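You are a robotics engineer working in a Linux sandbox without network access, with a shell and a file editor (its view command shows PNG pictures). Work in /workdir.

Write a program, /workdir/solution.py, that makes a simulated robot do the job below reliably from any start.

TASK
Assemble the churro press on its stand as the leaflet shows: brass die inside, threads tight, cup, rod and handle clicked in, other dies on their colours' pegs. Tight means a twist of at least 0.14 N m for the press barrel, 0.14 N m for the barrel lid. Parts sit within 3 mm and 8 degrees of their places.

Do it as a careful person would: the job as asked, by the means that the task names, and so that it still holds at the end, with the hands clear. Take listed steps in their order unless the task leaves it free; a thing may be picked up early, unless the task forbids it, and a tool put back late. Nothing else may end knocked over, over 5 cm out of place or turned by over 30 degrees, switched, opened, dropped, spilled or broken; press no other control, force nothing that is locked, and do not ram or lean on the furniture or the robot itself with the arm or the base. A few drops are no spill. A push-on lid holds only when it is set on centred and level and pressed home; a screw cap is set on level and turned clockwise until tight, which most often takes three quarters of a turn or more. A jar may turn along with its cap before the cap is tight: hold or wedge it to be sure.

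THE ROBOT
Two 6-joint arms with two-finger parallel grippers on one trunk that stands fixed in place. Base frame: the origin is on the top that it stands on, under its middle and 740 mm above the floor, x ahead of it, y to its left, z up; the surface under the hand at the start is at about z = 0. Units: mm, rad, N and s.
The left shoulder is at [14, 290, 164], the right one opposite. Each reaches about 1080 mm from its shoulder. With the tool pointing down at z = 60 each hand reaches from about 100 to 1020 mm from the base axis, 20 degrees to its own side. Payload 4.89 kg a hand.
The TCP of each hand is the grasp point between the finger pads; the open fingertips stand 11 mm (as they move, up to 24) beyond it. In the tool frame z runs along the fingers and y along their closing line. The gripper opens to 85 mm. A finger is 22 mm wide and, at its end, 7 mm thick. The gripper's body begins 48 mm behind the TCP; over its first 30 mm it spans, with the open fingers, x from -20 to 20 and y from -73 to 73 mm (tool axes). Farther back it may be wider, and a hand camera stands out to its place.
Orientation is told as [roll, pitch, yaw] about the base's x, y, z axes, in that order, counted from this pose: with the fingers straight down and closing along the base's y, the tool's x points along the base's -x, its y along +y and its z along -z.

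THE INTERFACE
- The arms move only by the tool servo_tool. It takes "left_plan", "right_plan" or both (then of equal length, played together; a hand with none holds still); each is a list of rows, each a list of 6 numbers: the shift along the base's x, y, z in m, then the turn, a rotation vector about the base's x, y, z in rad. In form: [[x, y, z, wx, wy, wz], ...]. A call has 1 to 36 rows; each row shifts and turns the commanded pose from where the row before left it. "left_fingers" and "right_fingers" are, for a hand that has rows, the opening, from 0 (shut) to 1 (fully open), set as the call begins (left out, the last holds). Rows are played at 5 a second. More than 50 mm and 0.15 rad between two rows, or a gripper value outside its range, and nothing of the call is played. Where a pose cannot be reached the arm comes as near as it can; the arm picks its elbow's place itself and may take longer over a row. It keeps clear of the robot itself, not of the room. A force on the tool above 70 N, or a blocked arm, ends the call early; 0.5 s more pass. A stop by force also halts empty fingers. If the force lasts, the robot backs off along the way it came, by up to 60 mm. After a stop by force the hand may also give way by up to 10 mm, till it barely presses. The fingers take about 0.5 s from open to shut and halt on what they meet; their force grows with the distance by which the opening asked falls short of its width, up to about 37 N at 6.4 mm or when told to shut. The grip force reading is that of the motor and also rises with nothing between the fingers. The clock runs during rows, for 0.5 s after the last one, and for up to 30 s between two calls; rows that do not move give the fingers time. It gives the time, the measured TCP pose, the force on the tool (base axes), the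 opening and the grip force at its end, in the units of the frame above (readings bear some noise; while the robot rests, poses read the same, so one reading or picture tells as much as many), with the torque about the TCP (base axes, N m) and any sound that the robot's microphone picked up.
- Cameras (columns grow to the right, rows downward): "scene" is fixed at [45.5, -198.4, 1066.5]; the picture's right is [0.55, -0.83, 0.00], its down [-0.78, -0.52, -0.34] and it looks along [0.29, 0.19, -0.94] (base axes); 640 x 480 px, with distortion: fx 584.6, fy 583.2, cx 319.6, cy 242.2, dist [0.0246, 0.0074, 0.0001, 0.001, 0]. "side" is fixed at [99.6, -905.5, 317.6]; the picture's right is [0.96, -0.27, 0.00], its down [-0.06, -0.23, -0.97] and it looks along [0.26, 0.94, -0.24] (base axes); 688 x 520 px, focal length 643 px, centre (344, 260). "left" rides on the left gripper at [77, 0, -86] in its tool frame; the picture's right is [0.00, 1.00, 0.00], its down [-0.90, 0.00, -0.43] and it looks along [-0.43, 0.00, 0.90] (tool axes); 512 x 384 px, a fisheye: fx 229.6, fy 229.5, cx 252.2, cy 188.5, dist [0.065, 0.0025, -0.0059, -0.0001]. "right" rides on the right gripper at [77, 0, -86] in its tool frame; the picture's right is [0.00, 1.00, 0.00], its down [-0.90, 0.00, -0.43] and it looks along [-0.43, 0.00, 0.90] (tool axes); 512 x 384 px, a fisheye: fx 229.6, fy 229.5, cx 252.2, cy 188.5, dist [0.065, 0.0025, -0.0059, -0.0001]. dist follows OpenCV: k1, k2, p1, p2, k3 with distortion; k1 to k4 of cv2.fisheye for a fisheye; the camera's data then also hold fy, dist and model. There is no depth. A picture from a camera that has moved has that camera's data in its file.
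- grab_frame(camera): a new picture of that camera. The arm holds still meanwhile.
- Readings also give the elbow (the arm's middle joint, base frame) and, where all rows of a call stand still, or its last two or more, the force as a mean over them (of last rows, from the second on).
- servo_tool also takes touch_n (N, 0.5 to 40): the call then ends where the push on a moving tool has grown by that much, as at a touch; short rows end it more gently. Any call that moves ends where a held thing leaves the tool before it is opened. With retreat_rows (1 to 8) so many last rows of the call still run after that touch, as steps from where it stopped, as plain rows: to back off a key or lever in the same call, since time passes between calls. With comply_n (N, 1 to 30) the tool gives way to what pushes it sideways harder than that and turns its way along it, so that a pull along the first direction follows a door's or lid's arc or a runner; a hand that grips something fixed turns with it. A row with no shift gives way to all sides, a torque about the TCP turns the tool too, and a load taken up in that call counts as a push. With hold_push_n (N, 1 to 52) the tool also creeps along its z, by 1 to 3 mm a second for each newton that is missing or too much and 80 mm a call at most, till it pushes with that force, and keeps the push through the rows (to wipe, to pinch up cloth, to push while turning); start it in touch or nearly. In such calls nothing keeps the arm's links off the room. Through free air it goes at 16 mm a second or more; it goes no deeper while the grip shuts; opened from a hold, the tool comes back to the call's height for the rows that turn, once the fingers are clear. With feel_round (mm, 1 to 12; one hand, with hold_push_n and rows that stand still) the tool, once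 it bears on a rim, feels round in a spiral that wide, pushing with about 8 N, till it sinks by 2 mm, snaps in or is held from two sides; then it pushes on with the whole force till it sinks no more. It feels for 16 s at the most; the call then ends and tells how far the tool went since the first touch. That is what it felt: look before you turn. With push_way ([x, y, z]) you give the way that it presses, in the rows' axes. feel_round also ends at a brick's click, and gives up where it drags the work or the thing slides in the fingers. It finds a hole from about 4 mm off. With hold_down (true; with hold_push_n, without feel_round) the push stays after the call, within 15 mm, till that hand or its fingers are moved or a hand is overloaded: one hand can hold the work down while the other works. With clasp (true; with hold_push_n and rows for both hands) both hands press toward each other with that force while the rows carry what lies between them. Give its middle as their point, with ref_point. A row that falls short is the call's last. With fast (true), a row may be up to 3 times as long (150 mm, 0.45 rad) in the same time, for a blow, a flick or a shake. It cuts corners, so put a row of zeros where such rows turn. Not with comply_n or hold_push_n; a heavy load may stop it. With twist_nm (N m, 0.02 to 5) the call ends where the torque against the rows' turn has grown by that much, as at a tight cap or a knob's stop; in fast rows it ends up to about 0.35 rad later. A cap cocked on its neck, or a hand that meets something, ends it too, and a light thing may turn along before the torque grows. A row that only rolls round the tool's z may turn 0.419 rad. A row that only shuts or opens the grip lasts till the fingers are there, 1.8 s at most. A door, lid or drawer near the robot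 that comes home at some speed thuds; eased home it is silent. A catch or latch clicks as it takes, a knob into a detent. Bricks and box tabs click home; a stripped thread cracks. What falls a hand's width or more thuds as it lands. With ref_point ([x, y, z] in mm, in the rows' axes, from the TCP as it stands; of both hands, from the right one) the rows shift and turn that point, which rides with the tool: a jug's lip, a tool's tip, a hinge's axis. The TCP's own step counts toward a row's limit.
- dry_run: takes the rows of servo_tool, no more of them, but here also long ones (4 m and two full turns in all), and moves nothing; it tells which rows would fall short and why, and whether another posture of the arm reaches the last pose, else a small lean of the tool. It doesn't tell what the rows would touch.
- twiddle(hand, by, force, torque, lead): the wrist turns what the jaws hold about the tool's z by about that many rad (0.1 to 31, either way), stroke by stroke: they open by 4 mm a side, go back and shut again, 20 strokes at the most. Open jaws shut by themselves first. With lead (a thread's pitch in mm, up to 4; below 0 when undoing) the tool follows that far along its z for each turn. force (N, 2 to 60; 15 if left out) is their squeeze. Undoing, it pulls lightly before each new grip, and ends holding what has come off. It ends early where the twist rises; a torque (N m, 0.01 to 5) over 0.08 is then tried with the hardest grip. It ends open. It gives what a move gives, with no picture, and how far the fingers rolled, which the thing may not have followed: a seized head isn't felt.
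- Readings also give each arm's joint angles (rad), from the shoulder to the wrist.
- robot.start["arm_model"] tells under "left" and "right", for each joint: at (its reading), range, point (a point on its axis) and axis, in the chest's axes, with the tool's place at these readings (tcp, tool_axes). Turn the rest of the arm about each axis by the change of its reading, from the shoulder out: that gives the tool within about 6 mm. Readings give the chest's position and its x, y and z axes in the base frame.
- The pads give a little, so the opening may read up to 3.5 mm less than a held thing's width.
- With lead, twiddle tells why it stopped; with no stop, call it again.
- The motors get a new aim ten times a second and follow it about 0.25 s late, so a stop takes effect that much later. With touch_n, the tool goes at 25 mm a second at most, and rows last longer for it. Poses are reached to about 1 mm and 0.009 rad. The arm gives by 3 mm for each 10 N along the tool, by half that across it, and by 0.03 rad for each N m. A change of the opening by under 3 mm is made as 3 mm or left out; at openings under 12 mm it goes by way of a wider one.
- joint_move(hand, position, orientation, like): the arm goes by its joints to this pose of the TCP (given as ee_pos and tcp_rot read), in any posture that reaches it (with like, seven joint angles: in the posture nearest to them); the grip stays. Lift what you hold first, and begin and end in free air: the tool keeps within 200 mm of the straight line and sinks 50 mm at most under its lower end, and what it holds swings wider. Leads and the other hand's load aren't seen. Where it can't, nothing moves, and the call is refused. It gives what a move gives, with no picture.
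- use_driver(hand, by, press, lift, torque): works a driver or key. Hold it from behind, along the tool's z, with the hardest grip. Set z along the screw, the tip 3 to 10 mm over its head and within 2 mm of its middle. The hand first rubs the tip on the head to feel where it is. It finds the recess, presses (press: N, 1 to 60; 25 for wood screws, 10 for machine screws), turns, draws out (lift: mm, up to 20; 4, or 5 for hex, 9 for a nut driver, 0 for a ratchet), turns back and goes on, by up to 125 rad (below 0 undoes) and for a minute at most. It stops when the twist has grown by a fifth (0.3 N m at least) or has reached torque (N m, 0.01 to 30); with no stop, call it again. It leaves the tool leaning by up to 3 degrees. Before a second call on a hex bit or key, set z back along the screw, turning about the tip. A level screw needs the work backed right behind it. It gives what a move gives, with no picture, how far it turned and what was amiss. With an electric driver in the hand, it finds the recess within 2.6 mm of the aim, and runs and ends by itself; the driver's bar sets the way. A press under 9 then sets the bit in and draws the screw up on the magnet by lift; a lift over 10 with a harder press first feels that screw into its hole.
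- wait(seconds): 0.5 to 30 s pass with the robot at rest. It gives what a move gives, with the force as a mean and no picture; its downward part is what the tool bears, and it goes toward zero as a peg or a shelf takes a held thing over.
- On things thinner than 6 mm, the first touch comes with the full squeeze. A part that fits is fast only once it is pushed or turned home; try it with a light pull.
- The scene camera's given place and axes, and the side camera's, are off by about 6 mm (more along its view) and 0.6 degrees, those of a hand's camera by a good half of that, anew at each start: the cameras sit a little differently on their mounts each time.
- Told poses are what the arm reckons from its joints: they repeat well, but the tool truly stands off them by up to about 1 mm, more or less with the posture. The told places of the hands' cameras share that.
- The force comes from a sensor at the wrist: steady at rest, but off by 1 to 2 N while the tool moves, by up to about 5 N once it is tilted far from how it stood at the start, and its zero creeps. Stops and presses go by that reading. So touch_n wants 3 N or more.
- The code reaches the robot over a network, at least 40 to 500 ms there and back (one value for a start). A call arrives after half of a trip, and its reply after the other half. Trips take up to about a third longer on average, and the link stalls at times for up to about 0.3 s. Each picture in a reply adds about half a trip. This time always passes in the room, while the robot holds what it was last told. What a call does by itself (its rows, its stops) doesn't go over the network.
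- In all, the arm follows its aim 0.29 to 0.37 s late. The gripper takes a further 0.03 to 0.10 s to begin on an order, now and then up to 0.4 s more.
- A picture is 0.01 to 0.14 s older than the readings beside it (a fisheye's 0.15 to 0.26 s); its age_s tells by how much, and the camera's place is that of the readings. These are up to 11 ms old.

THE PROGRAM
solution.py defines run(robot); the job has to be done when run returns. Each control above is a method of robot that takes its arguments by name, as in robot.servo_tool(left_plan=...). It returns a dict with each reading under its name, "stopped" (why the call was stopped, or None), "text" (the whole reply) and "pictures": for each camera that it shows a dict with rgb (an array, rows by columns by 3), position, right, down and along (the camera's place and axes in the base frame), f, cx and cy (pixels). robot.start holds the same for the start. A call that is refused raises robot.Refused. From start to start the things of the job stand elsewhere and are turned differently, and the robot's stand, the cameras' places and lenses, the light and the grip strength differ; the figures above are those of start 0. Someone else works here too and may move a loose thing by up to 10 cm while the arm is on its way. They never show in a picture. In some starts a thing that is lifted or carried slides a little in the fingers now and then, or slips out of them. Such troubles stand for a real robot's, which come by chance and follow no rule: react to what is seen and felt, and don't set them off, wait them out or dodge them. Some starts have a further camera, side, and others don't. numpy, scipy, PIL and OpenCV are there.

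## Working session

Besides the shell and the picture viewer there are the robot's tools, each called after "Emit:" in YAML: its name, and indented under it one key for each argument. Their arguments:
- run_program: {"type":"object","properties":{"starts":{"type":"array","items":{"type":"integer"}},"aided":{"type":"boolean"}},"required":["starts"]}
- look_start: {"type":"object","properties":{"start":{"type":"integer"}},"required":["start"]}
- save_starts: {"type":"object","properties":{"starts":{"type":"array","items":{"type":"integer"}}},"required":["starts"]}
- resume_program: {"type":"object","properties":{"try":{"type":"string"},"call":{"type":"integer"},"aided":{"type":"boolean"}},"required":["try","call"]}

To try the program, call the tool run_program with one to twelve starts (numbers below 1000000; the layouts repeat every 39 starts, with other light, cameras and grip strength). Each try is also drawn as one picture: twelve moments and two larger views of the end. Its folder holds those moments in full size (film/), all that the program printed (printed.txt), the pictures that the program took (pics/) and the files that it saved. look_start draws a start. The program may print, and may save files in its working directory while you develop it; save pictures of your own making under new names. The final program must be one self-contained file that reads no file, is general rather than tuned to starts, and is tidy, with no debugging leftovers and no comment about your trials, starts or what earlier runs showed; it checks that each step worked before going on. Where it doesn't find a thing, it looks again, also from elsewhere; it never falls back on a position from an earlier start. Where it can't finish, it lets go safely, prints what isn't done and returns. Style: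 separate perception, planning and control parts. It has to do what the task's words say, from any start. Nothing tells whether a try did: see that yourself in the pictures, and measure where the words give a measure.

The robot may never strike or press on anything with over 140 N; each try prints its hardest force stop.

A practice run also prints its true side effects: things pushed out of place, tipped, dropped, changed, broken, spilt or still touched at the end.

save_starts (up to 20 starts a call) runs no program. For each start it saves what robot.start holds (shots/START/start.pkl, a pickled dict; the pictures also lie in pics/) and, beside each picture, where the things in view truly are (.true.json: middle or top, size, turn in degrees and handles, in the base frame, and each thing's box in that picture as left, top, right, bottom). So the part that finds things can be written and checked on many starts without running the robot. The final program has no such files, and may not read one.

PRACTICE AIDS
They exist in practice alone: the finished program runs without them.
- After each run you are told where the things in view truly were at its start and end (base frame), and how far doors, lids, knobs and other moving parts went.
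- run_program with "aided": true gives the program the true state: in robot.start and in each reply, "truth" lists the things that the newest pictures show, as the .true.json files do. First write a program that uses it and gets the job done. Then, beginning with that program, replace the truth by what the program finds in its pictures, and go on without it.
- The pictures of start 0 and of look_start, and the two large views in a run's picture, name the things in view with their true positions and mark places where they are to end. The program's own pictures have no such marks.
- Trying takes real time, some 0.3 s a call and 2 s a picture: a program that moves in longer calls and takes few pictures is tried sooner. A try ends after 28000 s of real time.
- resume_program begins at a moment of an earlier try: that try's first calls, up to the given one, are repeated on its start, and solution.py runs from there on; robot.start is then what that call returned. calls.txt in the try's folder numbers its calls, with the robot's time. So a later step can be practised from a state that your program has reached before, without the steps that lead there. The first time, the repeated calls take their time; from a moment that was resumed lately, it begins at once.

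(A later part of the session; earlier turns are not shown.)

View /workdir/view/a.jpg

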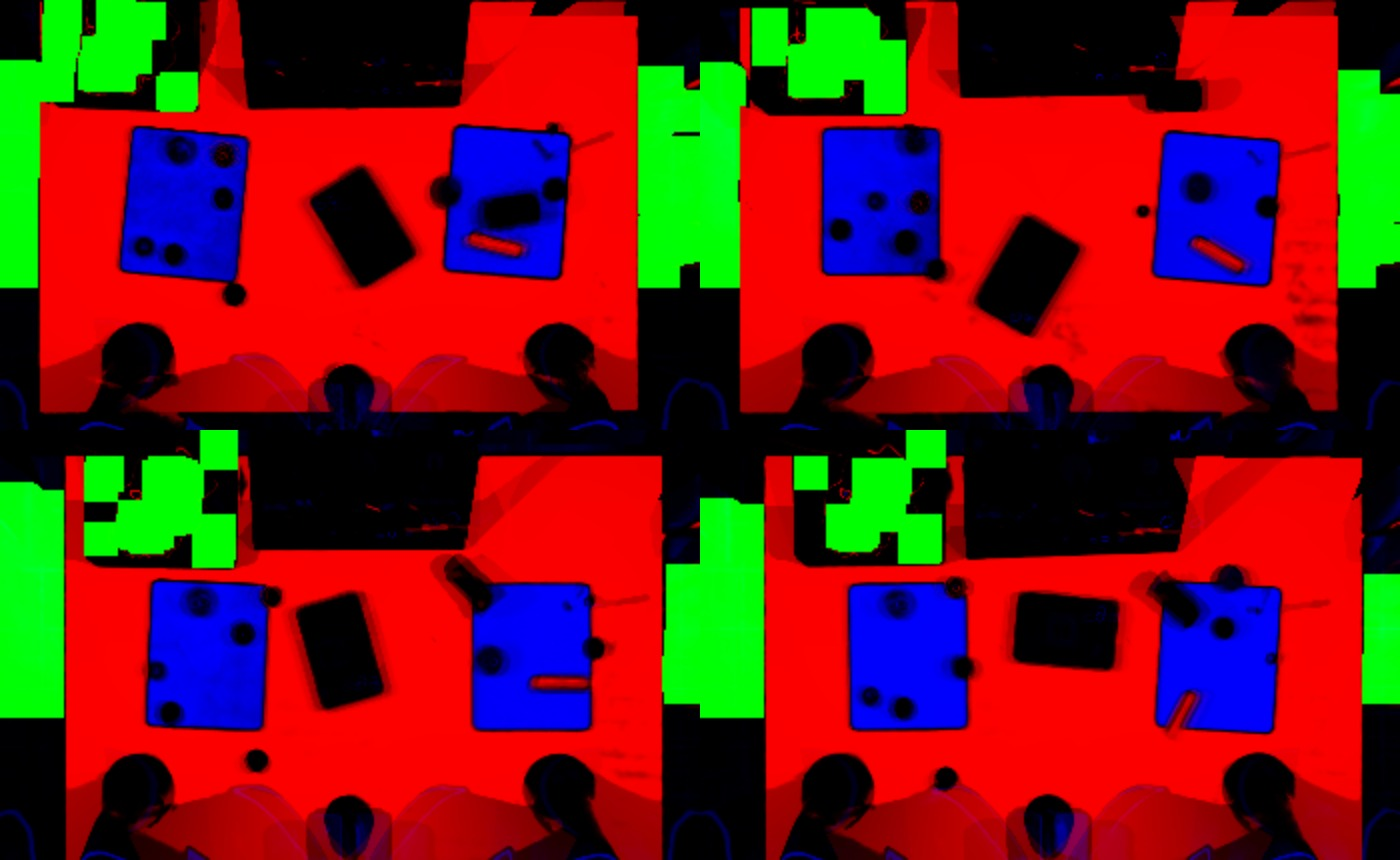

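```bash
cd /workdir; wc -l src/*.py tools/*; cat src/a_geometry.py src/b_things.py
```

```text
  231 src/a_geometry.py
   96 src/b_things.py
  181 src/c_camera.py
  254 src/d_detect.py
  273 src/e_planning.py
  183 src/f_control.py
   24 tools/base0.py
   19 tools/cam.py
   44 tools/lib.py
   10 tools/mont.py
    3 tools/sub.py
   16 tools/t1.py
   23 tools/t2.py
   17 tools/t3.py
    8 tools/t4.py
   30 tools/t_survey.py
   16 tools/truth.py
   97 tools/x_ctl.py
   24 tools/x_dev.py
    3 tools/xb.sh
 1552 total
"""Assembles the churro press on its stand, in the order of the leaflet.

The file has five parts: geometry (poses and shapes), perception (cameras,
detection, model fitting), planning (kinematics, clearance, grasps), control
(arm motions and contact skills) and the job itself.  Lengths are in mm.
"""
import itertools
from functools import cached_property

import cv2
import numpy as np
from scipy import ndimage
from scipy.spatial.distance import cdist
from scipy.spatial.transform import Rotation, Slerp

# ============================================================================
# Geometry
# ============================================================================

X, Y, Z = np.eye(3)
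TOOL_DOWN = np.diag([-1.0, 1.0, -1.0])


def turn(vector):
    return cv2.Rodrigues(np.asarray(vector, float))[0]


def turn_vector(matrix):
    return Rotation.from_matrix(matrix).as_rotvec()


def pose(position=(0, 0, 0), rotation=np.eye(3)):
    """A 4 x 4 frame, or a stack of them."""
    matrix = np.zeros(np.broadcast_shapes(np.shape(position)[:-1], np.shape(rotation)[:-2]) + (4, 4))
    matrix[..., :3, :3], matrix[..., :3, 3], matrix[..., 3, 3] = rotation, position, 1
    return matrix


def spin(angle):
    return pose(rotation=turn(Z * angle))


def shifted(frame, shift):
    return pose(frame[..., :3, 3] + shift, frame[..., :3, :3])


def invert(frame):
    return pose(-frame[:3, :3].T @ frame[:3, 3], frame[:3, :3].T)


def apply(frame, points):
    moved = np.asarray(points) @ np.swapaxes(frame[..., :3, :3], -1, -2)
    return moved + (frame[:3, 3] if frame.ndim == 2 else frame[..., None, :3, 3])


def norm(vector):
    return float(np.linalg.norm(vector))


def unit(vectors):
    return vectors / (np.linalg.norm(vectors, axis=-1, keepdims=True) + 1e-12)


def wrap(angle, period=2 * np.pi):
    return (angle + period / 2) % period - period / 2


def heading(angle):
    return np.array([np.cos(angle), np.sin(angle), 0.0])


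def bearing(vector):
    return float(np.arctan2(vector[1], vector[0]))


def angle_between(a, b):
    return float(np.arctan2(norm(np.cross(a, b)), np.dot(a, b)))


def swing(a, b):
    """The shortest rotation that takes direction a to direction b."""
    axis = np.cross(a, b)
    if norm(axis) < 1e-9:
        axis = np.cross(a, X if abs(a[0]) < 0.9 else Y)
    return turn(unit(axis) * angle_between(a, b))


def tool_rotation(yaw, pitch=0.0):
    """Fingers down; a positive pitch raises the hand camera."""
    return turn(Z * yaw) @ turn(Y * pitch) @ TOOL_DOWN


class Prism:
    """An upright rounded rectangle, hollow if it has a wall thickness."""

    def __init__(self, half, corner, bottom, top, wall=None, centre=(0, 0), colour=None):
        self.half, self.corner = np.array(half, float), corner
        self.bottom, self.top, self.wall = bottom, top, wall
        self.centre, self.colour = np.array(centre, float), colour
        self.low = np.append(self.centre - self.half, bottom)
        self.high = np.append(self.centre + self.half, top)

    def moved(self, shift):
        return Prism(self.half, self.corner, self.bottom + shift[2], self.top + shift[2], self.wall,
                     self.centre + shift[:2], self.colour)

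    def distance(self, points):
        q = np.abs(points[..., :2] - self.centre) - self.half + self.corner
        side = (np.hypot(np.maximum(q[..., 0], 0), np.maximum(q[..., 1], 0))
                + np.minimum(np.maximum(q[..., 0], q[..., 1]), 0) - self.corner)
        if self.wall:
            side = np.maximum(side, -side - self.wall)
        face = np.maximum(self.bottom - points[..., 2], points[..., 2] - self.top)
        return (np.hypot(np.maximum(side, 0), np.maximum(face, 0))
                + np.minimum(np.maximum(side, face), 0))

    def contour(self, inset, spacing):
        """Evenly spaced points of the outline, with their outward normals."""
        radius = max(self.corner - inset, 0.2)
        core = self.half - inset - radius
        points, normals = [], []
        for quarter, sign in enumerate(((1, 1), (-1, 1), (-1, -1), (1, -1))):
            start = quarter * np.pi / 2
            out = heading(start)[:2]
            length = 2 * core[1 - quarter % 2]
            count = int(round(length / spacing))
            back = (np.arange(count) + 0.5) / max(count, 1) * length
            points.append(core * sign + radius * out + back[:, None] * [out[1], -out[0]])
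            normals.append(np.tile(out, (count, 1)))
            count = int(round(radius * np.pi / 2 / spacing))
            angles = start + (np.arange(count) + 0.5) / max(count, 1) * np.pi / 2
            arc = np.column_stack([np.cos(angles), np.sin(angles)])
            points.append(core * sign + radius * arc)
            normals.append(arc)
        return np.vstack(points) + self.centre, np.vstack(normals)

    def edges(self, eye, spacing):
        """Points and tangents of the rims and of the silhouette seen from eye."""
        points, tangents = [], []
        spacing = min(spacing, self.half.min() / 2.5)
        for inset in (0, self.wall) if self.wall else (0,):
            flat, normals = self.contour(inset, spacing)
            for height in (self.bottom, self.top):
                points.append(np.column_stack([flat, np.full(len(flat), height)]))
                tangents.append(np.column_stack([-normals[:, 1], normals[:, 0], 0 * flat[:, 0]]))
        count = max(int((self.top - self.bottom) / spacing), 1)
        heights = self.bottom + (np.arange(count) + 0.5) / count * (self.top - self.bottom)
        for flat in self.grazing_points(eye[:2]):
            points.append(np.column_stack([np.tile(flat, (count, 1)), heights]))
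            tangents.append(np.tile(Z, (count, 1)))
        return np.vstack(points), np.vstack(tangents)

    def grazing_points(self, eye):
        if self.distance(np.append(eye, self.top)) < 3 or np.all(np.abs(eye - self.centre) < self.half):
            return []
        found = []
        for sign in itertools.product((-1, 1), repeat=2):
            hub = self.centre + (self.half - self.corner) * sign
            spread = np.arccos(min(self.corner / norm(eye - hub), 1))
            found += [hub + self.corner * heading(bearing(eye - hub) + s * spread)[:2] for s in (-1, 1)]
        sides = [wrap(bearing(p - eye) - bearing(self.centre - eye)) for p in found]
        return [found[int(np.argmin(sides))], found[int(np.argmax(sides))]]

    def blocks(self, points, eye, margin):
        """Which of the points does this prism, grown by margin, hide from eye?"""
        way = eye - points
        way = np.where(np.abs(way) < 1e-9, 1e-9, way)
        near, far = (self.low - margin - points) / way, (self.high + margin - points) / way
        enter = np.maximum(np.minimum(near, far).max(axis=1), 0)
        leave = np.minimum(np.maximum(near, far).min(axis=1), 1)
        hit = np.flatnonzero(enter < leave)
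        steps = enter[hit, None] + (leave - enter)[hit, None] * np.linspace(0.01, 0.99, 24)
        samples = points[hit, None] + steps[..., None] * way[hit, None]
        hidden = np.zeros(len(points), bool)
        hidden[hit] = (self.distance(samples) < margin).any(axis=1)
        return hidden


def tube(outer, inner, bottom, top, centre=(0, 0), colour=None):
    return Prism((outer, outer), outer, bottom, top, outer - inner if inner else None, centre, colour)


def box(x_range, y_range, z_range, corner=1.0):
    low, high = np.transpose([sorted(x_range), sorted(y_range)])
    return Prism((high - low) / 2, corner, min(z_range), max(z_range), centre=(high + low) / 2)


class Shape:
    """A union of prisms; z = 0 is the foot of the thing and z is its axis."""

    def __init__(self, *prisms):
        self.prisms = prisms
        self.low = np.min([p.low for p in prisms], axis=0)
        self.high = np.max([p.high for p in prisms], axis=0)
        self.height, self.middle = self.high[2], (self.low + self.high) / 2

    def distance(self, points):
        return np.min([p.distance(points) for p in self.prisms], axis=0)

    def blocks(self, points, eye, margin):
        return np.any([p.blocks(points, eye, margin) for p in self.prisms], axis=0)

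    def edges(self, eye, spacing):
        parts = [p.edges(eye, spacing) for p in self.prisms]
        points, tangents = (np.vstack(column) for column in zip(*parts))
        seen = ~self.blocks(points, eye, -0.15)
        return points[seen], tangents[seen]

    def skin(self, spacing):
        """Points on the outer walls."""
        rings = [(p.contour(0, min(spacing, p.half.min()))[0], z) for p in self.prisms
                 for z in np.linspace(p.bottom, p.top, int((p.top - p.bottom) / spacing) + 2)]
        return np.vstack([np.column_stack([flat, np.full(len(flat), z)]) for flat, z in rings])

    def core(self, spacing):
        """Points inside the walls that have the thing's own colour."""
        rings = [(p.contour(min(p.wall or np.inf, p.half.min()) / 2, min(spacing, p.half.min() / 2))[0], z)
                 for p in self.prisms if p.colour is None
                 for z in np.linspace(p.bottom, p.top, int((p.top - p.bottom) / spacing) + 3)[1:-1]]
        return np.vstack([np.column_stack([flat, np.full(len(flat), z)]) for flat, z in rings])


class Spheres:
    """A rough body made of balls."""

    def __init__(self, centres, radii):
        self.centres, self.radii = centres, radii
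        self.low, self.high = (centres - radii[:, None]).min(axis=0), (centres + radii[:, None]).max(axis=0)

    def distance(self, points):
        return (cdist(points, self.centres) - self.radii).min(axis=1)


# ============================================================================
# The things
# ============================================================================

SLAB_TOP, BOARD_TOP = 18.0, 8.0
PEGS = {"red": (-72, 35), "blue": (72, 35), "green": (-72, -35), "black": (72, -35)}
STAND = Shape(Prism((102.5, 67.5), 12, 0, SLAB_TOP), Prism((24.5, 24.5), 0.3, SLAB_TOP, 28, 3),
              *[tube(5, 0, SLAB_TOP, 36.5, centre, name) for name, centre in PEGS.items()])
BOARD = Shape(Prism((117.5, 145), 12, 0, BOARD_TOP))
ROD_HOLDER = Shape(tube(11, 0, 0, 11))
LEAFLET = Shape(box((0, 193), (-210, 210), (0, 3)), box((60, 170), (-150, 150), (0, 90)))
LEAFLET_FACE = Shape(box((0, 313), (-210, 210), (-3, 0)))
LEAFLET_SLOPE = pose(rotation=turn(-Y * 1.01))
MAST = Shape(box((-150, 75), (-50, 50), (0, 220), 30), box((-150, 30), (-90, 40), (220, 700), 30))


class Part:
    """One piece of the kit.

    bands:  (width, bottom, top) of the walls by which it may be gripped
    seat:   the place of its foot in the stand's frame when it is mounted
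    rest:   the height of its foot when it is set on, before any push or turn
    entry:  the height of its foot at which it first meets the press
    order:  how often it looks the same in a full turn, 0 if it is round
    """

    def __init__(self, name, colour, shape, bands, seat, entry, rest=None, order=0, joint="loose", reversible=False):
        self.name, self.colour, self.shape, self.bands = name, colour, shape, bands
        self.seat, self.entry, self.rest = np.array(seat, float), entry, seat[2] if rest is None else rest
        self.order, self.joint, self.reversible = order, joint, reversible
        self.skin, self.core = shape.skin(9), shape.core(12)
        self.oblong = shape.high[0] > shape.high[1]


def die(colour, seat, **fit):
    return Part(f"{colour} die", colour, Shape(tube(20.25, 6.25, 0, 14)), [(40.5, 0, 14)], seat, reversible=True, **fit)


CUP = Part("nozzle cup", "steel", Shape(Prism((20, 20), 4, 0, 12), tube(29, 12, 12, 22), tube(25, 21.7, 22, 30),
                                        tube(21.7, 12, 22, 24)),
           [(58, 12, 22)], (0, 0, 19), entry=28, rest=20, order=4, joint="snap")
BRASS_DIE = die("brass", (0, 0, 43), entry=49, rest=44)
BARREL = Part("press barrel", "red", Shape(tube(28.7, 25.5, 0, 14, colour="steel"), tube(25.3, 22, 14, 100),
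                                           tube(25.3, 22, 100, 110, colour="steel")),
              [(50.6, 16, 110)], (0, 0, 39), entry=57, rest=45, joint="thread")
PISTON = Part("piston", "white", Shape(tube(21, 0, 0, 14), tube(9.5, 4.75, 14, 26)),
              [(19, 14, 26), (42, 0, 14)], (0, 0, 57), entry=149, rest=134, joint="slide")
ROD = Part("piston rod", "steel", Shape(tube(4.2, 0, 0, 12), tube(8.3, 0, 12, 15), tube(6, 0, 15, 125),
                                        tube(4.2, 0, 125, 135)),
           [(12, 17, 125)], (0, 0, 71), entry=149, rest=72, joint="snap")
LID = Part("barrel lid", "steel", Shape(tube(29.5, 6.75, 11, 17), tube(29.5, 26, 0, 11)),
           [(59, 0, 17)], (0, 0, 139), entry=206, rest=145, joint="thread")
RING = Part("buffer ring", "black", Shape(tube(12.8, 6.6, 0, 16)),
            [(25.6, 0, 16)], (0, 0, 156), entry=206, reversible=True)
HANDLE = Part("cross handle", "brown", Shape(Prism((55, 12), 8, 0, 22)),
              [(24, 0, 22)], (0, 0, 196), entry=206, rest=197, order=2, joint="snap")
SPARE_DIES = [die(colour, (*PEGS[colour], SLAB_TOP), entry=38) for colour in ("black", "blue", "green", "red")]
PARTS = [CUP, BRASS_DIE, BARREL, PISTON, ROD, LID, RING, HANDLE, *SPARE_DIES]

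FULL_OPENING = 85.0
CAMERA_PLACE = np.array([77.0, 0.0, -86.0])


def tip_reach(opening):
    """How far the fingertips stand beyond the TCP."""
    return np.sqrt(57.5 ** 2 - (opening / 2 - 5.5) ** 2) - 33.0


def gripper_bodies(tool, opening):
    """Pads, finger links and palm as (shape, pose) pairs."""
    tip, gap = tip_reach(opening), opening / 2
    bodies = [(Shape(box((-37, 37), (-42, 42), (-142, -62), 25)), tool)]
    for side in (-1, 1):
        pad = box((-11, 11), (side * gap, side * (gap + 7)), (tip - 37, tip))
        joint = box((-19, 19), (side * (gap + 1), side * (gap + 32)), (tip - 57, tip - 37))
        bodies.append((Shape(pad, joint), tool))
        root, end = np.array([0, side * 13.2, -77.5]), np.array([0, side * (gap + 7.5), tip - 44.5])
        links = Shape(box((-19.5, 19.5), (-6, 6), (0, 57.5)), box((-14, 14), (0, side * 36), (0, 57.5)))
        bodies.append((links, tool @ pose(root, swing(Z, end - root))))
    return bodies


def hand_spheres(opening):
    """Centres and radii, in the tool frame, of balls that outline the hand and its camera."""
    tip, gap = tip_reach(opening), opening / 2
    finger = [(x, y, tip - back, 0) for x in (-11, -4, 4, 11) for y in (gap, gap + 7) for back in (0, 6, 14, 25)]
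    finger += [(x, gap + 9, tip - 33, 8) for x in (-5, 5)]
    finger += [(x, gap + y, tip - 47, 13) for x in (-9, 9) for y in (14, 23)]
    finger += [(x, 13 + (gap - 5) * t, -77 + (tip + 33) * t, 9) for x in (-12, 0, 12) for t in (0.35, 0.7)]
    finger += [(0, 50 + (gap - 28) * t, -92 + (tip + 35) * t, 17) for t in (0, 0.4, 0.8)]
    finger += [(x, 18, z, 26) for x in (-14, 14) for z in (-88, -120)]
    middle = [(0, 0, -87, 25), (82, 0, -98, 38), (50, 0, -120, 24), (0, 0, -155, 48), (0, 0, -200, 50), (0, 0, -248, 60)]
    balls = np.vstack([finger, np.multiply(finger, (1, -1, 1, 1)), middle])
    return balls[:, :3], balls[:, 3]
```

```bash
cd /workdir; cat src/c_camera.py src/d_detect.py
```

```text
# ============================================================================
# Perception
# ============================================================================

# Ranges of log(red / green), log(blue / green) and log brightness, where grey is
# (0, 0) and the wooden table top is WOOD.
WOOD = np.array([0.28, -0.35, 0.0])
COLOURS = {
    "wood": ((0.18, 0.45), (-0.5, -0.22), (-0.9, 0.4)),
    "board": ((-0.17, -0.06), (0.04, 0.16), (-0.8, 0.25)),
    "white": ((-0.06, 0.08), (-0.12, 0.05), (0.3, 2.0)),
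    "steel": ((-0.04, 0.10), (-0.12, 0.04), (-0.5, 0.6)),
    "black": ((-0.15, 0.15), (-0.2, 0.2), (-4.0, -0.65)),
    "brown": ((0.22, 0.6), (-0.5, -0.12), (-1.8, -0.3)),
    "brass": ((0.1, 0.5), (-2.0, -0.62), (-1.4, 0.5)),
    "blue": ((-1.6, -0.28), (0.3, 1.6), (-1.5, 0.5)),
    "green": ((-2.0, -0.35), (-1.0, -0.1), (-1.5, 0.5)),
    "red": ((0.58, 2.5), (-0.45, 0.15), (-1.5, 0.5)),
}


def likeness(tones, colour):
    """From 1 for tones within the colour's ranges down to 0 for those well outside."""
    low, high = np.transpose(COLOURS[colour])
    outside = np.maximum(np.maximum(low - tones, tones - high), 0) / (0.05, 0.05, 0.12)
    return np.exp(-(outside ** 2).sum(axis=-1))


class View:
    """One picture with its lens and the camera's pose in the base frame."""

    def __init__(self, picture, correction=None, hand=()):
        axes = np.column_stack([picture[k] for k in ("right", "down", "along")])
        self.told = pose(picture["position"], Rotation.from_matrix(axes).as_matrix())
        self.pose = self.told if correction is None else self.told @ correction
        self.hand = list(hand)
        self.focal = np.array([picture["f"], picture.get("fy", picture["f"])])
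        self.centre = np.array([picture["cx"], picture["cy"]])
        self.dist = np.array(picture.get("dist", np.zeros(5)), float)
        self.fisheye = picture.get("model") == "fisheye"
        self.rgb = np.asarray(picture["rgb"], np.float32)
        self.size = np.array(self.rgb.shape[1::-1])

    @property
    def eye(self):
        return self.pose[:3, 3]

    @cached_property
    def tones(self):
        """The picture in the terms of COLOURS, freed of the camera's cast and exposure."""
        red, green, blue = np.log(cv2.GaussianBlur(self.rgb, (0, 0), 0.7) + 4).transpose(2, 0, 1)
        tones = np.dstack([red - green, blue - green, (red + green + blue) / 3])
        wooden = (np.abs(tones[..., :2] - (0.33, -0.5)) < (0.21, 0.3)).all(axis=-1) & (green > 4)
        table = np.median(tones[wooden], axis=0) if wooden.mean() > 0.005 else (0.3, -0.37, 4.85)
        return (tones - table + WOOD).astype(np.float32)

    @cached_property
    def steps(self):
        """The colour gradient's structure tensor at each pixel: xx - yy, 2 xy and xx + yy."""
        smooth = cv2.GaussianBlur(self.rgb, (0, 0), 0.6)
        dx, dy = (cv2.Sobel(smooth, cv2.CV_32F, *order, scale=1 / 8) for order in ((1, 0), (0, 1)))
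        tensor = np.dstack([(dx * dx - dy * dy).sum(axis=2), (2 * dx * dy).sum(axis=2), (dx * dx + dy * dy).sum(axis=2)])
        return cv2.GaussianBlur(tensor / (tensor[..., 2:] + 60), (0, 0), 0.7)

    def project(self, points, camera=None):
        camera = self.pose if camera is None else camera
        local = (np.asarray(points, float) - camera[:3, 3]) @ camera[:3, :3]
        radius = np.hypot(local[..., 0], local[..., 1]) + 1e-9
        angle = np.arctan2(radius, local[..., 2])
        k = self.dist
        if self.fisheye:
            r = np.minimum(angle, 1.6)
            bent = r * np.polyval([k[3], k[2], k[1], k[0], 1], r * r)
        else:
            r = np.tan(np.minimum(angle, 1.2))
            bent = r * np.polyval([k[4], k[1], k[0], 1], r * r)
        return self.centre + self.focal * local[..., :2] * (bent / radius)[..., None]

    def in_picture(self, pixels, border=4):
        inside = np.all((pixels > border) & (pixels < self.size - 1 - border), axis=-1)
        if self.fisheye:
            inside &= np.linalg.norm(pixels - self.centre, axis=-1) < 0.49 * self.size[0] - border
        return inside

    def sees(self, points, obstacles=(), margin=1.5):
        seen = self.in_picture(self.project(points))
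        for shape, frame in itertools.chain(self.hand, obstacles):
            back = invert(frame)
            seen[seen] = ~shape.blocks(apply(back, points[seen]), apply(back, self.eye), margin)
        return seen

    def sample(self, pixels, image=None):
        image = self.rgb if image is None else image
        flat = np.asarray(pixels, np.float32).reshape(-1, 2)
        padded = np.resize(flat, (len(flat) // 1024 + 1, 1024, 2))
        values = cv2.remap(image, padded, None, cv2.INTER_LINEAR, borderMode=cv2.BORDER_REPLICATE)
        return values.reshape(-1, *image.shape[2:])[:len(flat)].reshape(pixels.shape[:-1] + image.shape[2:])


def visible_edges(view, shape, frame, obstacles=(), spacing=3.0):
    """The model's edge points that this view shows, with pixels and pixel normals."""
    eye = apply(invert(frame), view.eye)
    points, tangents = shape.edges(eye, spacing * norm(eye) / view.focal[0])
    seen = view.sees(apply(frame, points), obstacles)
    points, tangents = points[seen], tangents[seen]
    pixels = view.project(apply(frame, points))
    along = unit(view.project(apply(frame, points + 0.2 * tangents)) - pixels)
    return points, pixels, along[:, ::-1] * [1, -1]


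def find_edges(view, pixels, normals, reach):
    """For each pixel the nearest strong colour step along its normal: offset and strength."""
    offsets = np.arange(-reach - 2, reach + 2.01, 0.5)
    line = pixels[:, None] + offsets[:, None] * normals[:, None]
    along = normals[:, None, ::-1] * [1, -1]
    profile = sum(view.sample(line + step * along) for step in (-1.0, 0.0, 1.0)) / 3
    slope = 2 * np.linalg.norm(ndimage.gaussian_filter1d(profile, 1.2, axis=1, order=1, mode="nearest"), axis=2)
    peak = np.zeros(slope.shape, bool)
    peak[:, 3:-3] = (slope[:, 3:-3] >= slope[:, 2:-4]) & (slope[:, 3:-3] > slope[:, 4:-2])
    merit = peak * np.sqrt(slope) * np.exp(-0.5 * (offsets / (0.8 * reach)) ** 2)
    best = np.clip(merit.argmax(axis=1), 1, len(offsets) - 2)
    rows = np.arange(len(best))
    before, top, after = (slope[rows, best + step] for step in (-1, 0, 1))
    fine = np.clip(0.5 * (before - after) / np.minimum(before - 2 * top + after, -1e-6), -1, 1)
    return offsets[best] + 0.5 * fine, top * peak[rows, best]


class Fit:
    """Moves a shape, and if asked the camera, till its edges meet those in the views.

    place(x) gives the shape's pose and mount(x) the camera's correction for the
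    unknowns x, which start at zero and have the standard deviations spread.
    """

    def __init__(self, views, shape, place, spread, reaches, obstacles=(), mount=None):
        self.views, self.shape, self.place, self.mount = views, shape, place, mount
        spread = np.array(spread, float)
        self.x = np.zeros(len(spread))
        self.support, self.count, self.sigma = 0.0, 0, spread
        for reach in reaches:
            matches = self.match(reach, obstacles)
            if sum(len(m[1]) for m in matches) < 12:
                break
            self.solve(matches, spread, max(0.35, 0.3 * reach))
        self.pose = place(self.x)

    def camera(self, view, x):
        return view.told @ self.mount(x) if self.mount else view.pose

    def match(self, reach, obstacles):
        matches = []
        for view in self.views:
            view.pose = self.camera(view, self.x)
            points, pixels, normals = visible_edges(view, self.shape, self.place(self.x), obstacles)
            if len(points):
                offset, strength = find_edges(view, pixels, normals, reach)
                weight = np.clip((strength - 3) / 15, 0, 1)
                matches.append((view, points, pixels + offset[:, None] * normals, normals, weight))
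        return matches

    def misses(self, matches, x):
        frame = self.place(x)
        return np.concatenate([((view.project(apply(frame, points), self.camera(view, x)) - goal) * normals).sum(axis=1)
                               for view, points, goal, normals, _ in matches])

    def solve(self, matches, spread, scale):
        trust = np.concatenate([m[4] for m in matches])
        miss = self.misses(matches, self.x)
        slopes = np.column_stack([(self.misses(matches, self.x + 1e-3 * step) - miss) / 1e-3
                                  for step in np.diag(spread)])
        change = np.zeros(len(spread))
        for _ in range(8):
            weight = trust / (1 + ((miss + slopes @ change) / scale) ** 2) ** 1.5
            normal = slopes.T @ (weight[:, None] * slopes) + np.eye(len(spread))
            change = -np.linalg.solve(normal, slopes.T @ (weight * miss) + self.x / spread)
        self.x = self.x + change * spread
        self.sigma = np.sqrt(np.diag(np.linalg.inv(normal))) * spread
        self.count = len(miss)
        self.support = float(np.mean((np.abs(miss + slopes @ change) < 0.8) * np.minimum(2 * trust, 1)))


class Scene:
    """Where the things are, as last seen."""

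    def __init__(self):
        self.stand, self.boards, self.fixtures, self.clutter = None, [], [(MAST, pose())], []
        self.loose, self.mounted = {}, {}

    def press(self):
        """The stand with what is mounted on it, as one shape in the stand's frame."""
        return Shape(*STAND.prisms, *(p.moved(foot) for part, foot in self.mounted.items() for p in part.shape.prisms))

    def solids(self, without=None):
        """The known bodies that stand up from the table and the boards."""
        bodies = [(part.shape, frame) for part, frame in self.loose.items() if part is not without]
        if self.stand is not None and without is not STAND:
            bodies.append((STAND, self.stand))
            bodies += [(part.shape, self.stand @ pose(foot)) for part, foot in self.mounted.items() if part is not without]
        return bodies + self.fixtures

    def obstacles(self, without=None):
        return self.solids(without) + self.clutter + [(BOARD, frame) for frame in self.boards]

    def plates(self):
        """The flat things that a part may lie on."""
        return [(BOARD.prisms[0], frame) for frame in self.boards] + [(STAND.prisms[0], self.stand)]

    def ground(self, points):
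        """The height of the table, board or slab under each point."""
        under = np.asarray(points) * (1, 1, 0) + 4 * Z
        return np.max([(plate.distance(apply(invert(frame), under)) < 0) * plate.top for plate, frame in self.plates()], axis=0)


class Chart:
    """A patch of the table at one height, as the views show it from above."""

    CELL = 4.0

    def __init__(self, views, height, centre=(350, 0), half=(430, 700), obstacles=()):
        self.origin = np.subtract(centre[:2], half)
        cells = np.moveaxis(np.indices((2 * np.array(half) / self.CELL).astype(int)), 0, -1)
        self.points = np.dstack([self.origin + self.CELL * cells, np.full(cells.shape[:2], height)])
        self.weights, self.tones, self.edges = [], [], []
        for view in views:
            pixels = view.project(self.points)
            seen = view.sees(self.points.reshape(-1, 3), obstacles, margin=3).reshape(cells.shape[:2])
            self.weights.append(seen * unit(view.eye - self.points)[..., 2] ** 4)
            self.tones.append(view.sample(pixels, view.tones))
            self.edges.append(view.sample(pixels, cv2.blur(view.steps[..., 2], (3, 3))))

    def mean(self, layers):
        return (np.multiply(self.weights, layers).sum(axis=0) / (np.sum(self.weights, axis=0) + 0.02)).astype(np.float32)

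    def colour(self, *names):
        return self.mean([np.max([likeness(tones, name) for name in names], axis=0) for tones in self.tones])

    def rectangles(self, evidence, size, yaws, count, rim=12.0):
        """The places (score, x, y, yaw) where a rectangle holds more evidence than its rim, best first."""
        reach = int((norm(size) / 2 + rim) / self.CELL) + 1
        offsets = self.CELL * np.moveaxis(np.mgrid[-reach:reach + 1, -reach:reach + 1], 0, -1)
        scores = []
        for yaw in yaws:
            beyond = (np.abs(offsets @ turn(Z * yaw)[:2, :2]) - np.array(size) / 2).max(axis=-1)
            inside = np.clip(0.5 - beyond / self.CELL, 0, 1)
            around = np.clip(0.5 - (beyond - rim) / self.CELL, 0, 1) - inside
            kernel = inside / inside.sum() - around / around.sum()
            scores.append(cv2.filter2D(evidence, -1, kernel, borderType=cv2.BORDER_CONSTANT))
        best, which = np.max(scores, axis=0), np.argmax(scores, axis=0)
        peaks = np.argwhere((best == ndimage.maximum_filter(best, int(min(size) / self.CELL) | 5)) & (best > 0.02))
        found = [(best[i, j], *self.points[i, j, :2], yaws[which[i, j]]) for i, j in peaks]
        return sorted(found, reverse=True)[:count]


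class Clutter:
    """Big unknown things on the table, taken to be of one height."""

    HEIGHT = 120.0

    def __init__(self, chart, occupied):
        self.origin = chart.origin
        self.field = ndimage.distance_transform_edt(~occupied) * Chart.CELL if occupied.any() else np.full(occupied.shape, 1e3)
        self.low, self.high = chart.points[0, 0] * (1, 1, 0), np.append(chart.points[-1, -1, :2], self.HEIGHT)

    def distance(self, points):
        cells = np.moveaxis((points[..., :2] - self.origin) / Chart.CELL, -1, 0)
        side = ndimage.map_coordinates(self.field, cells, order=1, mode="nearest")
        return np.hypot(side, np.maximum(points[..., 2] - self.HEIGHT, 0))


def edge_agreement(views, shape, frame, obstacles=(), offsets=np.zeros((1, 3))):
    """For each offset of the shape, the share of its edges that the views bear out."""
    total, count = np.zeros(len(offsets)), 10
    for view in views:
        points, _, normals = visible_edges(view, shape, frame, obstacles, spacing=4.0)
        if len(points):
            steps = view.sample(view.project(apply(frame, points) + offsets[:, None]), view.steps)
            across = steps[..., 0] * (normals[:, 0] ** 2 - normals[:, 1] ** 2) + steps[..., 1] * 2 * normals.prod(axis=1)
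            total += np.maximum(across, -0.2).sum(axis=1)
            count += len(points)
    return total / count


def colour_agreement(views, points, colour, obstacles=()):
    shares = [likeness(view.sample(view.project(points), view.tones), colour)[view.sees(points, obstacles)] for view in views]
    return np.concatenate(shares).sum() / (sum(map(len, shares)) + 1)


def grid(reach, step):
    """Level offsets within a square."""
    line = np.arange(-reach, reach + 0.01, step)
    return np.array([(x, y, 0) for x in line for y in line])


def nearest_views(views, point, count):
    showing = [view for view in views if view.sees(np.array([point]))[0]]
    return sorted(showing, key=lambda view: norm(view.eye - point))[:count]


def nearby(bodies, point, reach=220):
    return [(shape, frame) for shape, frame in bodies if shape.distance(apply(invert(frame), point)) < reach]


def level_fit(views, shape, frame, reaches, obstacles=(), spread=(4, 4, 0.05)):
    return Fit(views, shape, lambda x: shifted(frame, (x[0], x[1], 0)) @ spin(x[2]), spread, reaches, obstacles)


def find_stand(views, scene, **patch):
    """The stand's pose, by its white slab and its coloured pegs, or None."""
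    chart, press, best = Chart(views, SLAB_TOP, **patch), scene.press(), (0.25, None)
    for _, x, y, yaw in chart.rectangles(chart.colour("white"), (205, 135), np.arange(0, np.pi, 0.06), 3):
        near = nearest_views(views, (x, y, SLAB_TOP), 4)
        fit = level_fit(near, press, pose((x, y, 0), turn(Z * yaw)), (8, 5, 3, 2))
        for frame in (fit.pose, fit.pose @ spin(np.pi)) if near else ():
            pegs = [colour_agreement(near, apply(frame, grid(3, 3) + (*centre, 30)), name) for name, centre in PEGS.items()]
            best = max(best, (fit.support * (0.5 + np.mean(pegs)), frame), key=lambda pair: pair[0])
    return best[1]


def calibrate(views, stand):
    """The correction of one hand camera's mount, from its views of the stand."""
    def mount(x):
        return pose(x[4:7], turn(x[7:10]))

    fit = Fit(views, STAND, lambda x: shifted(stand @ spin(x[3]), x[:3]), [5, 5, 2, 0.05, 4, 4, 4, 0.01, 0.01, 0.01],
              (10, 7, 5, 3, 2, 1.5, 1.5), mount=mount)
    return mount(fit.x), fit


def find_leaflet(chart):
    """The bodies of the leaflet, which stands behind the work and faces the robot."""
    found = chart.rectangles(1 - chart.colour("wood", "board"), (193, 420), np.arange(-0.3, 0.31, 0.02), 6, rim=16)
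    for _, x, y, yaw in found:
        if x > 450 and abs(y) < 350:
            frame = pose((x, y, 0), turn(Z * yaw)) @ pose((-96.5, 0, 0))
            return [(LEAFLET, frame), (LEAFLET_FACE, frame @ LEAFLET_SLOPE)]
    return []


def find_boards(views, chart):
    boards = []
    for score, x, y, yaw in chart.rectangles(chart.colour("board") - chart.colour("wood"), (235, 290), np.arange(0, np.pi, 0.04), 2):
        fit = level_fit(nearest_views(views, (x, y, 0), 4), BOARD, pose((x, y, 0), turn(Z * yaw)), (8, 5, 3, 2))
        if score > 0.5 and fit.support > 0.3:
            boards.append(fit.pose)
    return boards


def find_clutter(chart, scene):
    """What is big, and neither table, board, stand nor leaflet."""
    unknown = (chart.colour("wood") < 0.1) & (np.sum(chart.weights, axis=0) > 0.05)
    for shape, frame in [(BOARD, frame) for frame in scene.boards] + scene.solids():
        unknown &= shape.distance(apply(invert(frame), chart.points)) > 25
    unknown &= chart.points[..., 0] > 200
    return Clutter(chart, ndimage.binary_opening(unknown, np.ones((17, 17))))


def resting_ways(part, usual):
    """The rotations in which a part usually lies, or else those in which it may land."""
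    upright, inverted = np.eye(3), turn(X * np.pi)
    lying = [turn(X * np.pi / 2)] if part.oblong else [turn(Y * np.pi / 2), turn(-Y * np.pi / 2)]
    if part is BARREL:
        return [upright, *lying] if usual else [inverted]
    if usual:
        return [upright]
    return lying[:1] if part.reversible or part.oblong else [*lying, inverted]


def laid_down(scene, part, middle, rotation):
    """Poses in which a part may rest there: flat, or tipped over the edge of a plate."""
    def dropped(turned):
        frame = pose(middle, turned) @ pose(-part.shape.middle)
        skin = apply(frame, part.skin)
        return shifted(frame, -Z * (skin[:, 2] - scene.ground(skin)).min()), np.ptp(scene.ground(skin)) > 0

    flat, on_edge = dropped(rotation)
    if not on_edge:
        return [flat]
    around = unit(np.array([heading(angle) for angle in np.arange(0, 6.28, 0.2)]))
    uphill = unit(sum(scene.ground(middle + radius * around) @ around for radius in (8, 16, 24, 40)))
    tipped = [dropped(turn(np.cross(uphill, Z) * angle) @ rotation)[0] for angle in np.arange(0.05, 0.7, 0.05)]
    lowest = min(tipped, key=lambda frame: apply(frame, part.shape.middle)[2])
    return [flat, lowest, shifted(flat, -Z * apply(flat, part.skin)[:, 2].min())]


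def rating(views, part, frame, obstacles):
    """How well the views bear out a part's edges and colour at this pose, from 0 to 1."""
    colour = colour_agreement(views, apply(frame, part.core), part.colour, obstacles)
    return edge_agreement(views, part.shape, frame, obstacles)[0] * min(1.0, 0.2 + 1.3 * colour)


def free_fit(views, part, frame, obstacles, reaches=(4, 3, 2, 1.5)):
    centred = frame @ pose(part.shape.middle)
    spread = (3, 3, 3, 0.1, 0.1, 0.1 if part.oblong else 1e-4)
    return Fit(views, part.shape, lambda x: centred @ pose(x[:3], turn(x[3:])) @ pose(-part.shape.middle),
               spread, reaches, obstacles).pose


def refine(views, scene, part, frame, obstacles):
    """Fits a part freely, and once more as lying flat if it nearly does."""
    frame = free_fit(views, part, frame, obstacles)
    up = Z * np.sign(frame[2, 2])
    middle = apply(frame, part.shape.middle)
    level = pose(middle, swing(frame[:3, 2], up) @ frame[:3, :3]) @ pose(-part.shape.middle)
    sag = apply(level, part.skin)[:, 2].min() - scene.ground(middle)
    if angle_between(frame[:3, 2], up) < (0.03 if part is ROD else 0.09) and abs(sag) < 3.5:
        return level_fit(views, part.shape, shifted(level, -Z * sag), (2, 1.5), obstacles,
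                         (2, 2, 0.03 if part.oblong else 1e-4)).pose
    return frame


def sightings(views, chart, scene, part, usual=True, count=4):
    """Likely poses of a loose part within the chart, as (rating, pose), best first."""
    evidence = chart.colour(part.colour)
    if part.colour in ("steel", "brown"):
        evidence = chart.mean([likeness(t, part.colour) * e for t, e in zip(chart.tones, chart.edges)])
    for shape, frame in scene.fixtures + scene.clutter:
        evidence[shape.distance(apply(invert(frame), chart.points)) < 5] = 0
    guesses, offsets = [], grid(8, 2)
    for way in resting_ways(part, usual):
        size = np.maximum(np.ptp(part.skin @ way.T, axis=0)[:2], 20)
        round_seen = abs(way[2, 2]) > 0.5 and not part.oblong
        for _, x, y, yaw in chart.rectangles(evidence, size, [0.0] if round_seen else np.arange(0, np.pi, np.pi / 24), count):
            middle = np.array([x, y, 20.0])
            near, obstacles = nearest_views(views, middle, 3), nearby(scene.solids(without=part), middle)
            for frame in laid_down(scene, part, middle, turn(Z * yaw) @ way) if near else ():
                frame = shifted(frame, offsets[np.argmax(edge_agreement(near, part.shape, frame, obstacles, offsets))])
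                guesses.append((rating(near, part, frame, obstacles), frame, near, obstacles))
    found = []
    for first, frame, near, obstacles in sorted(guesses, key=lambda guess: -guess[0])[:4]:
        if not found or first > 0.55 * found[0][0]:
            frame = refine(near, scene, part, frame, obstacles)
            found.append((rating(near, part, frame, obstacles), frame))
    return sorted(found, key=lambda sighting: -sighting[0])
```

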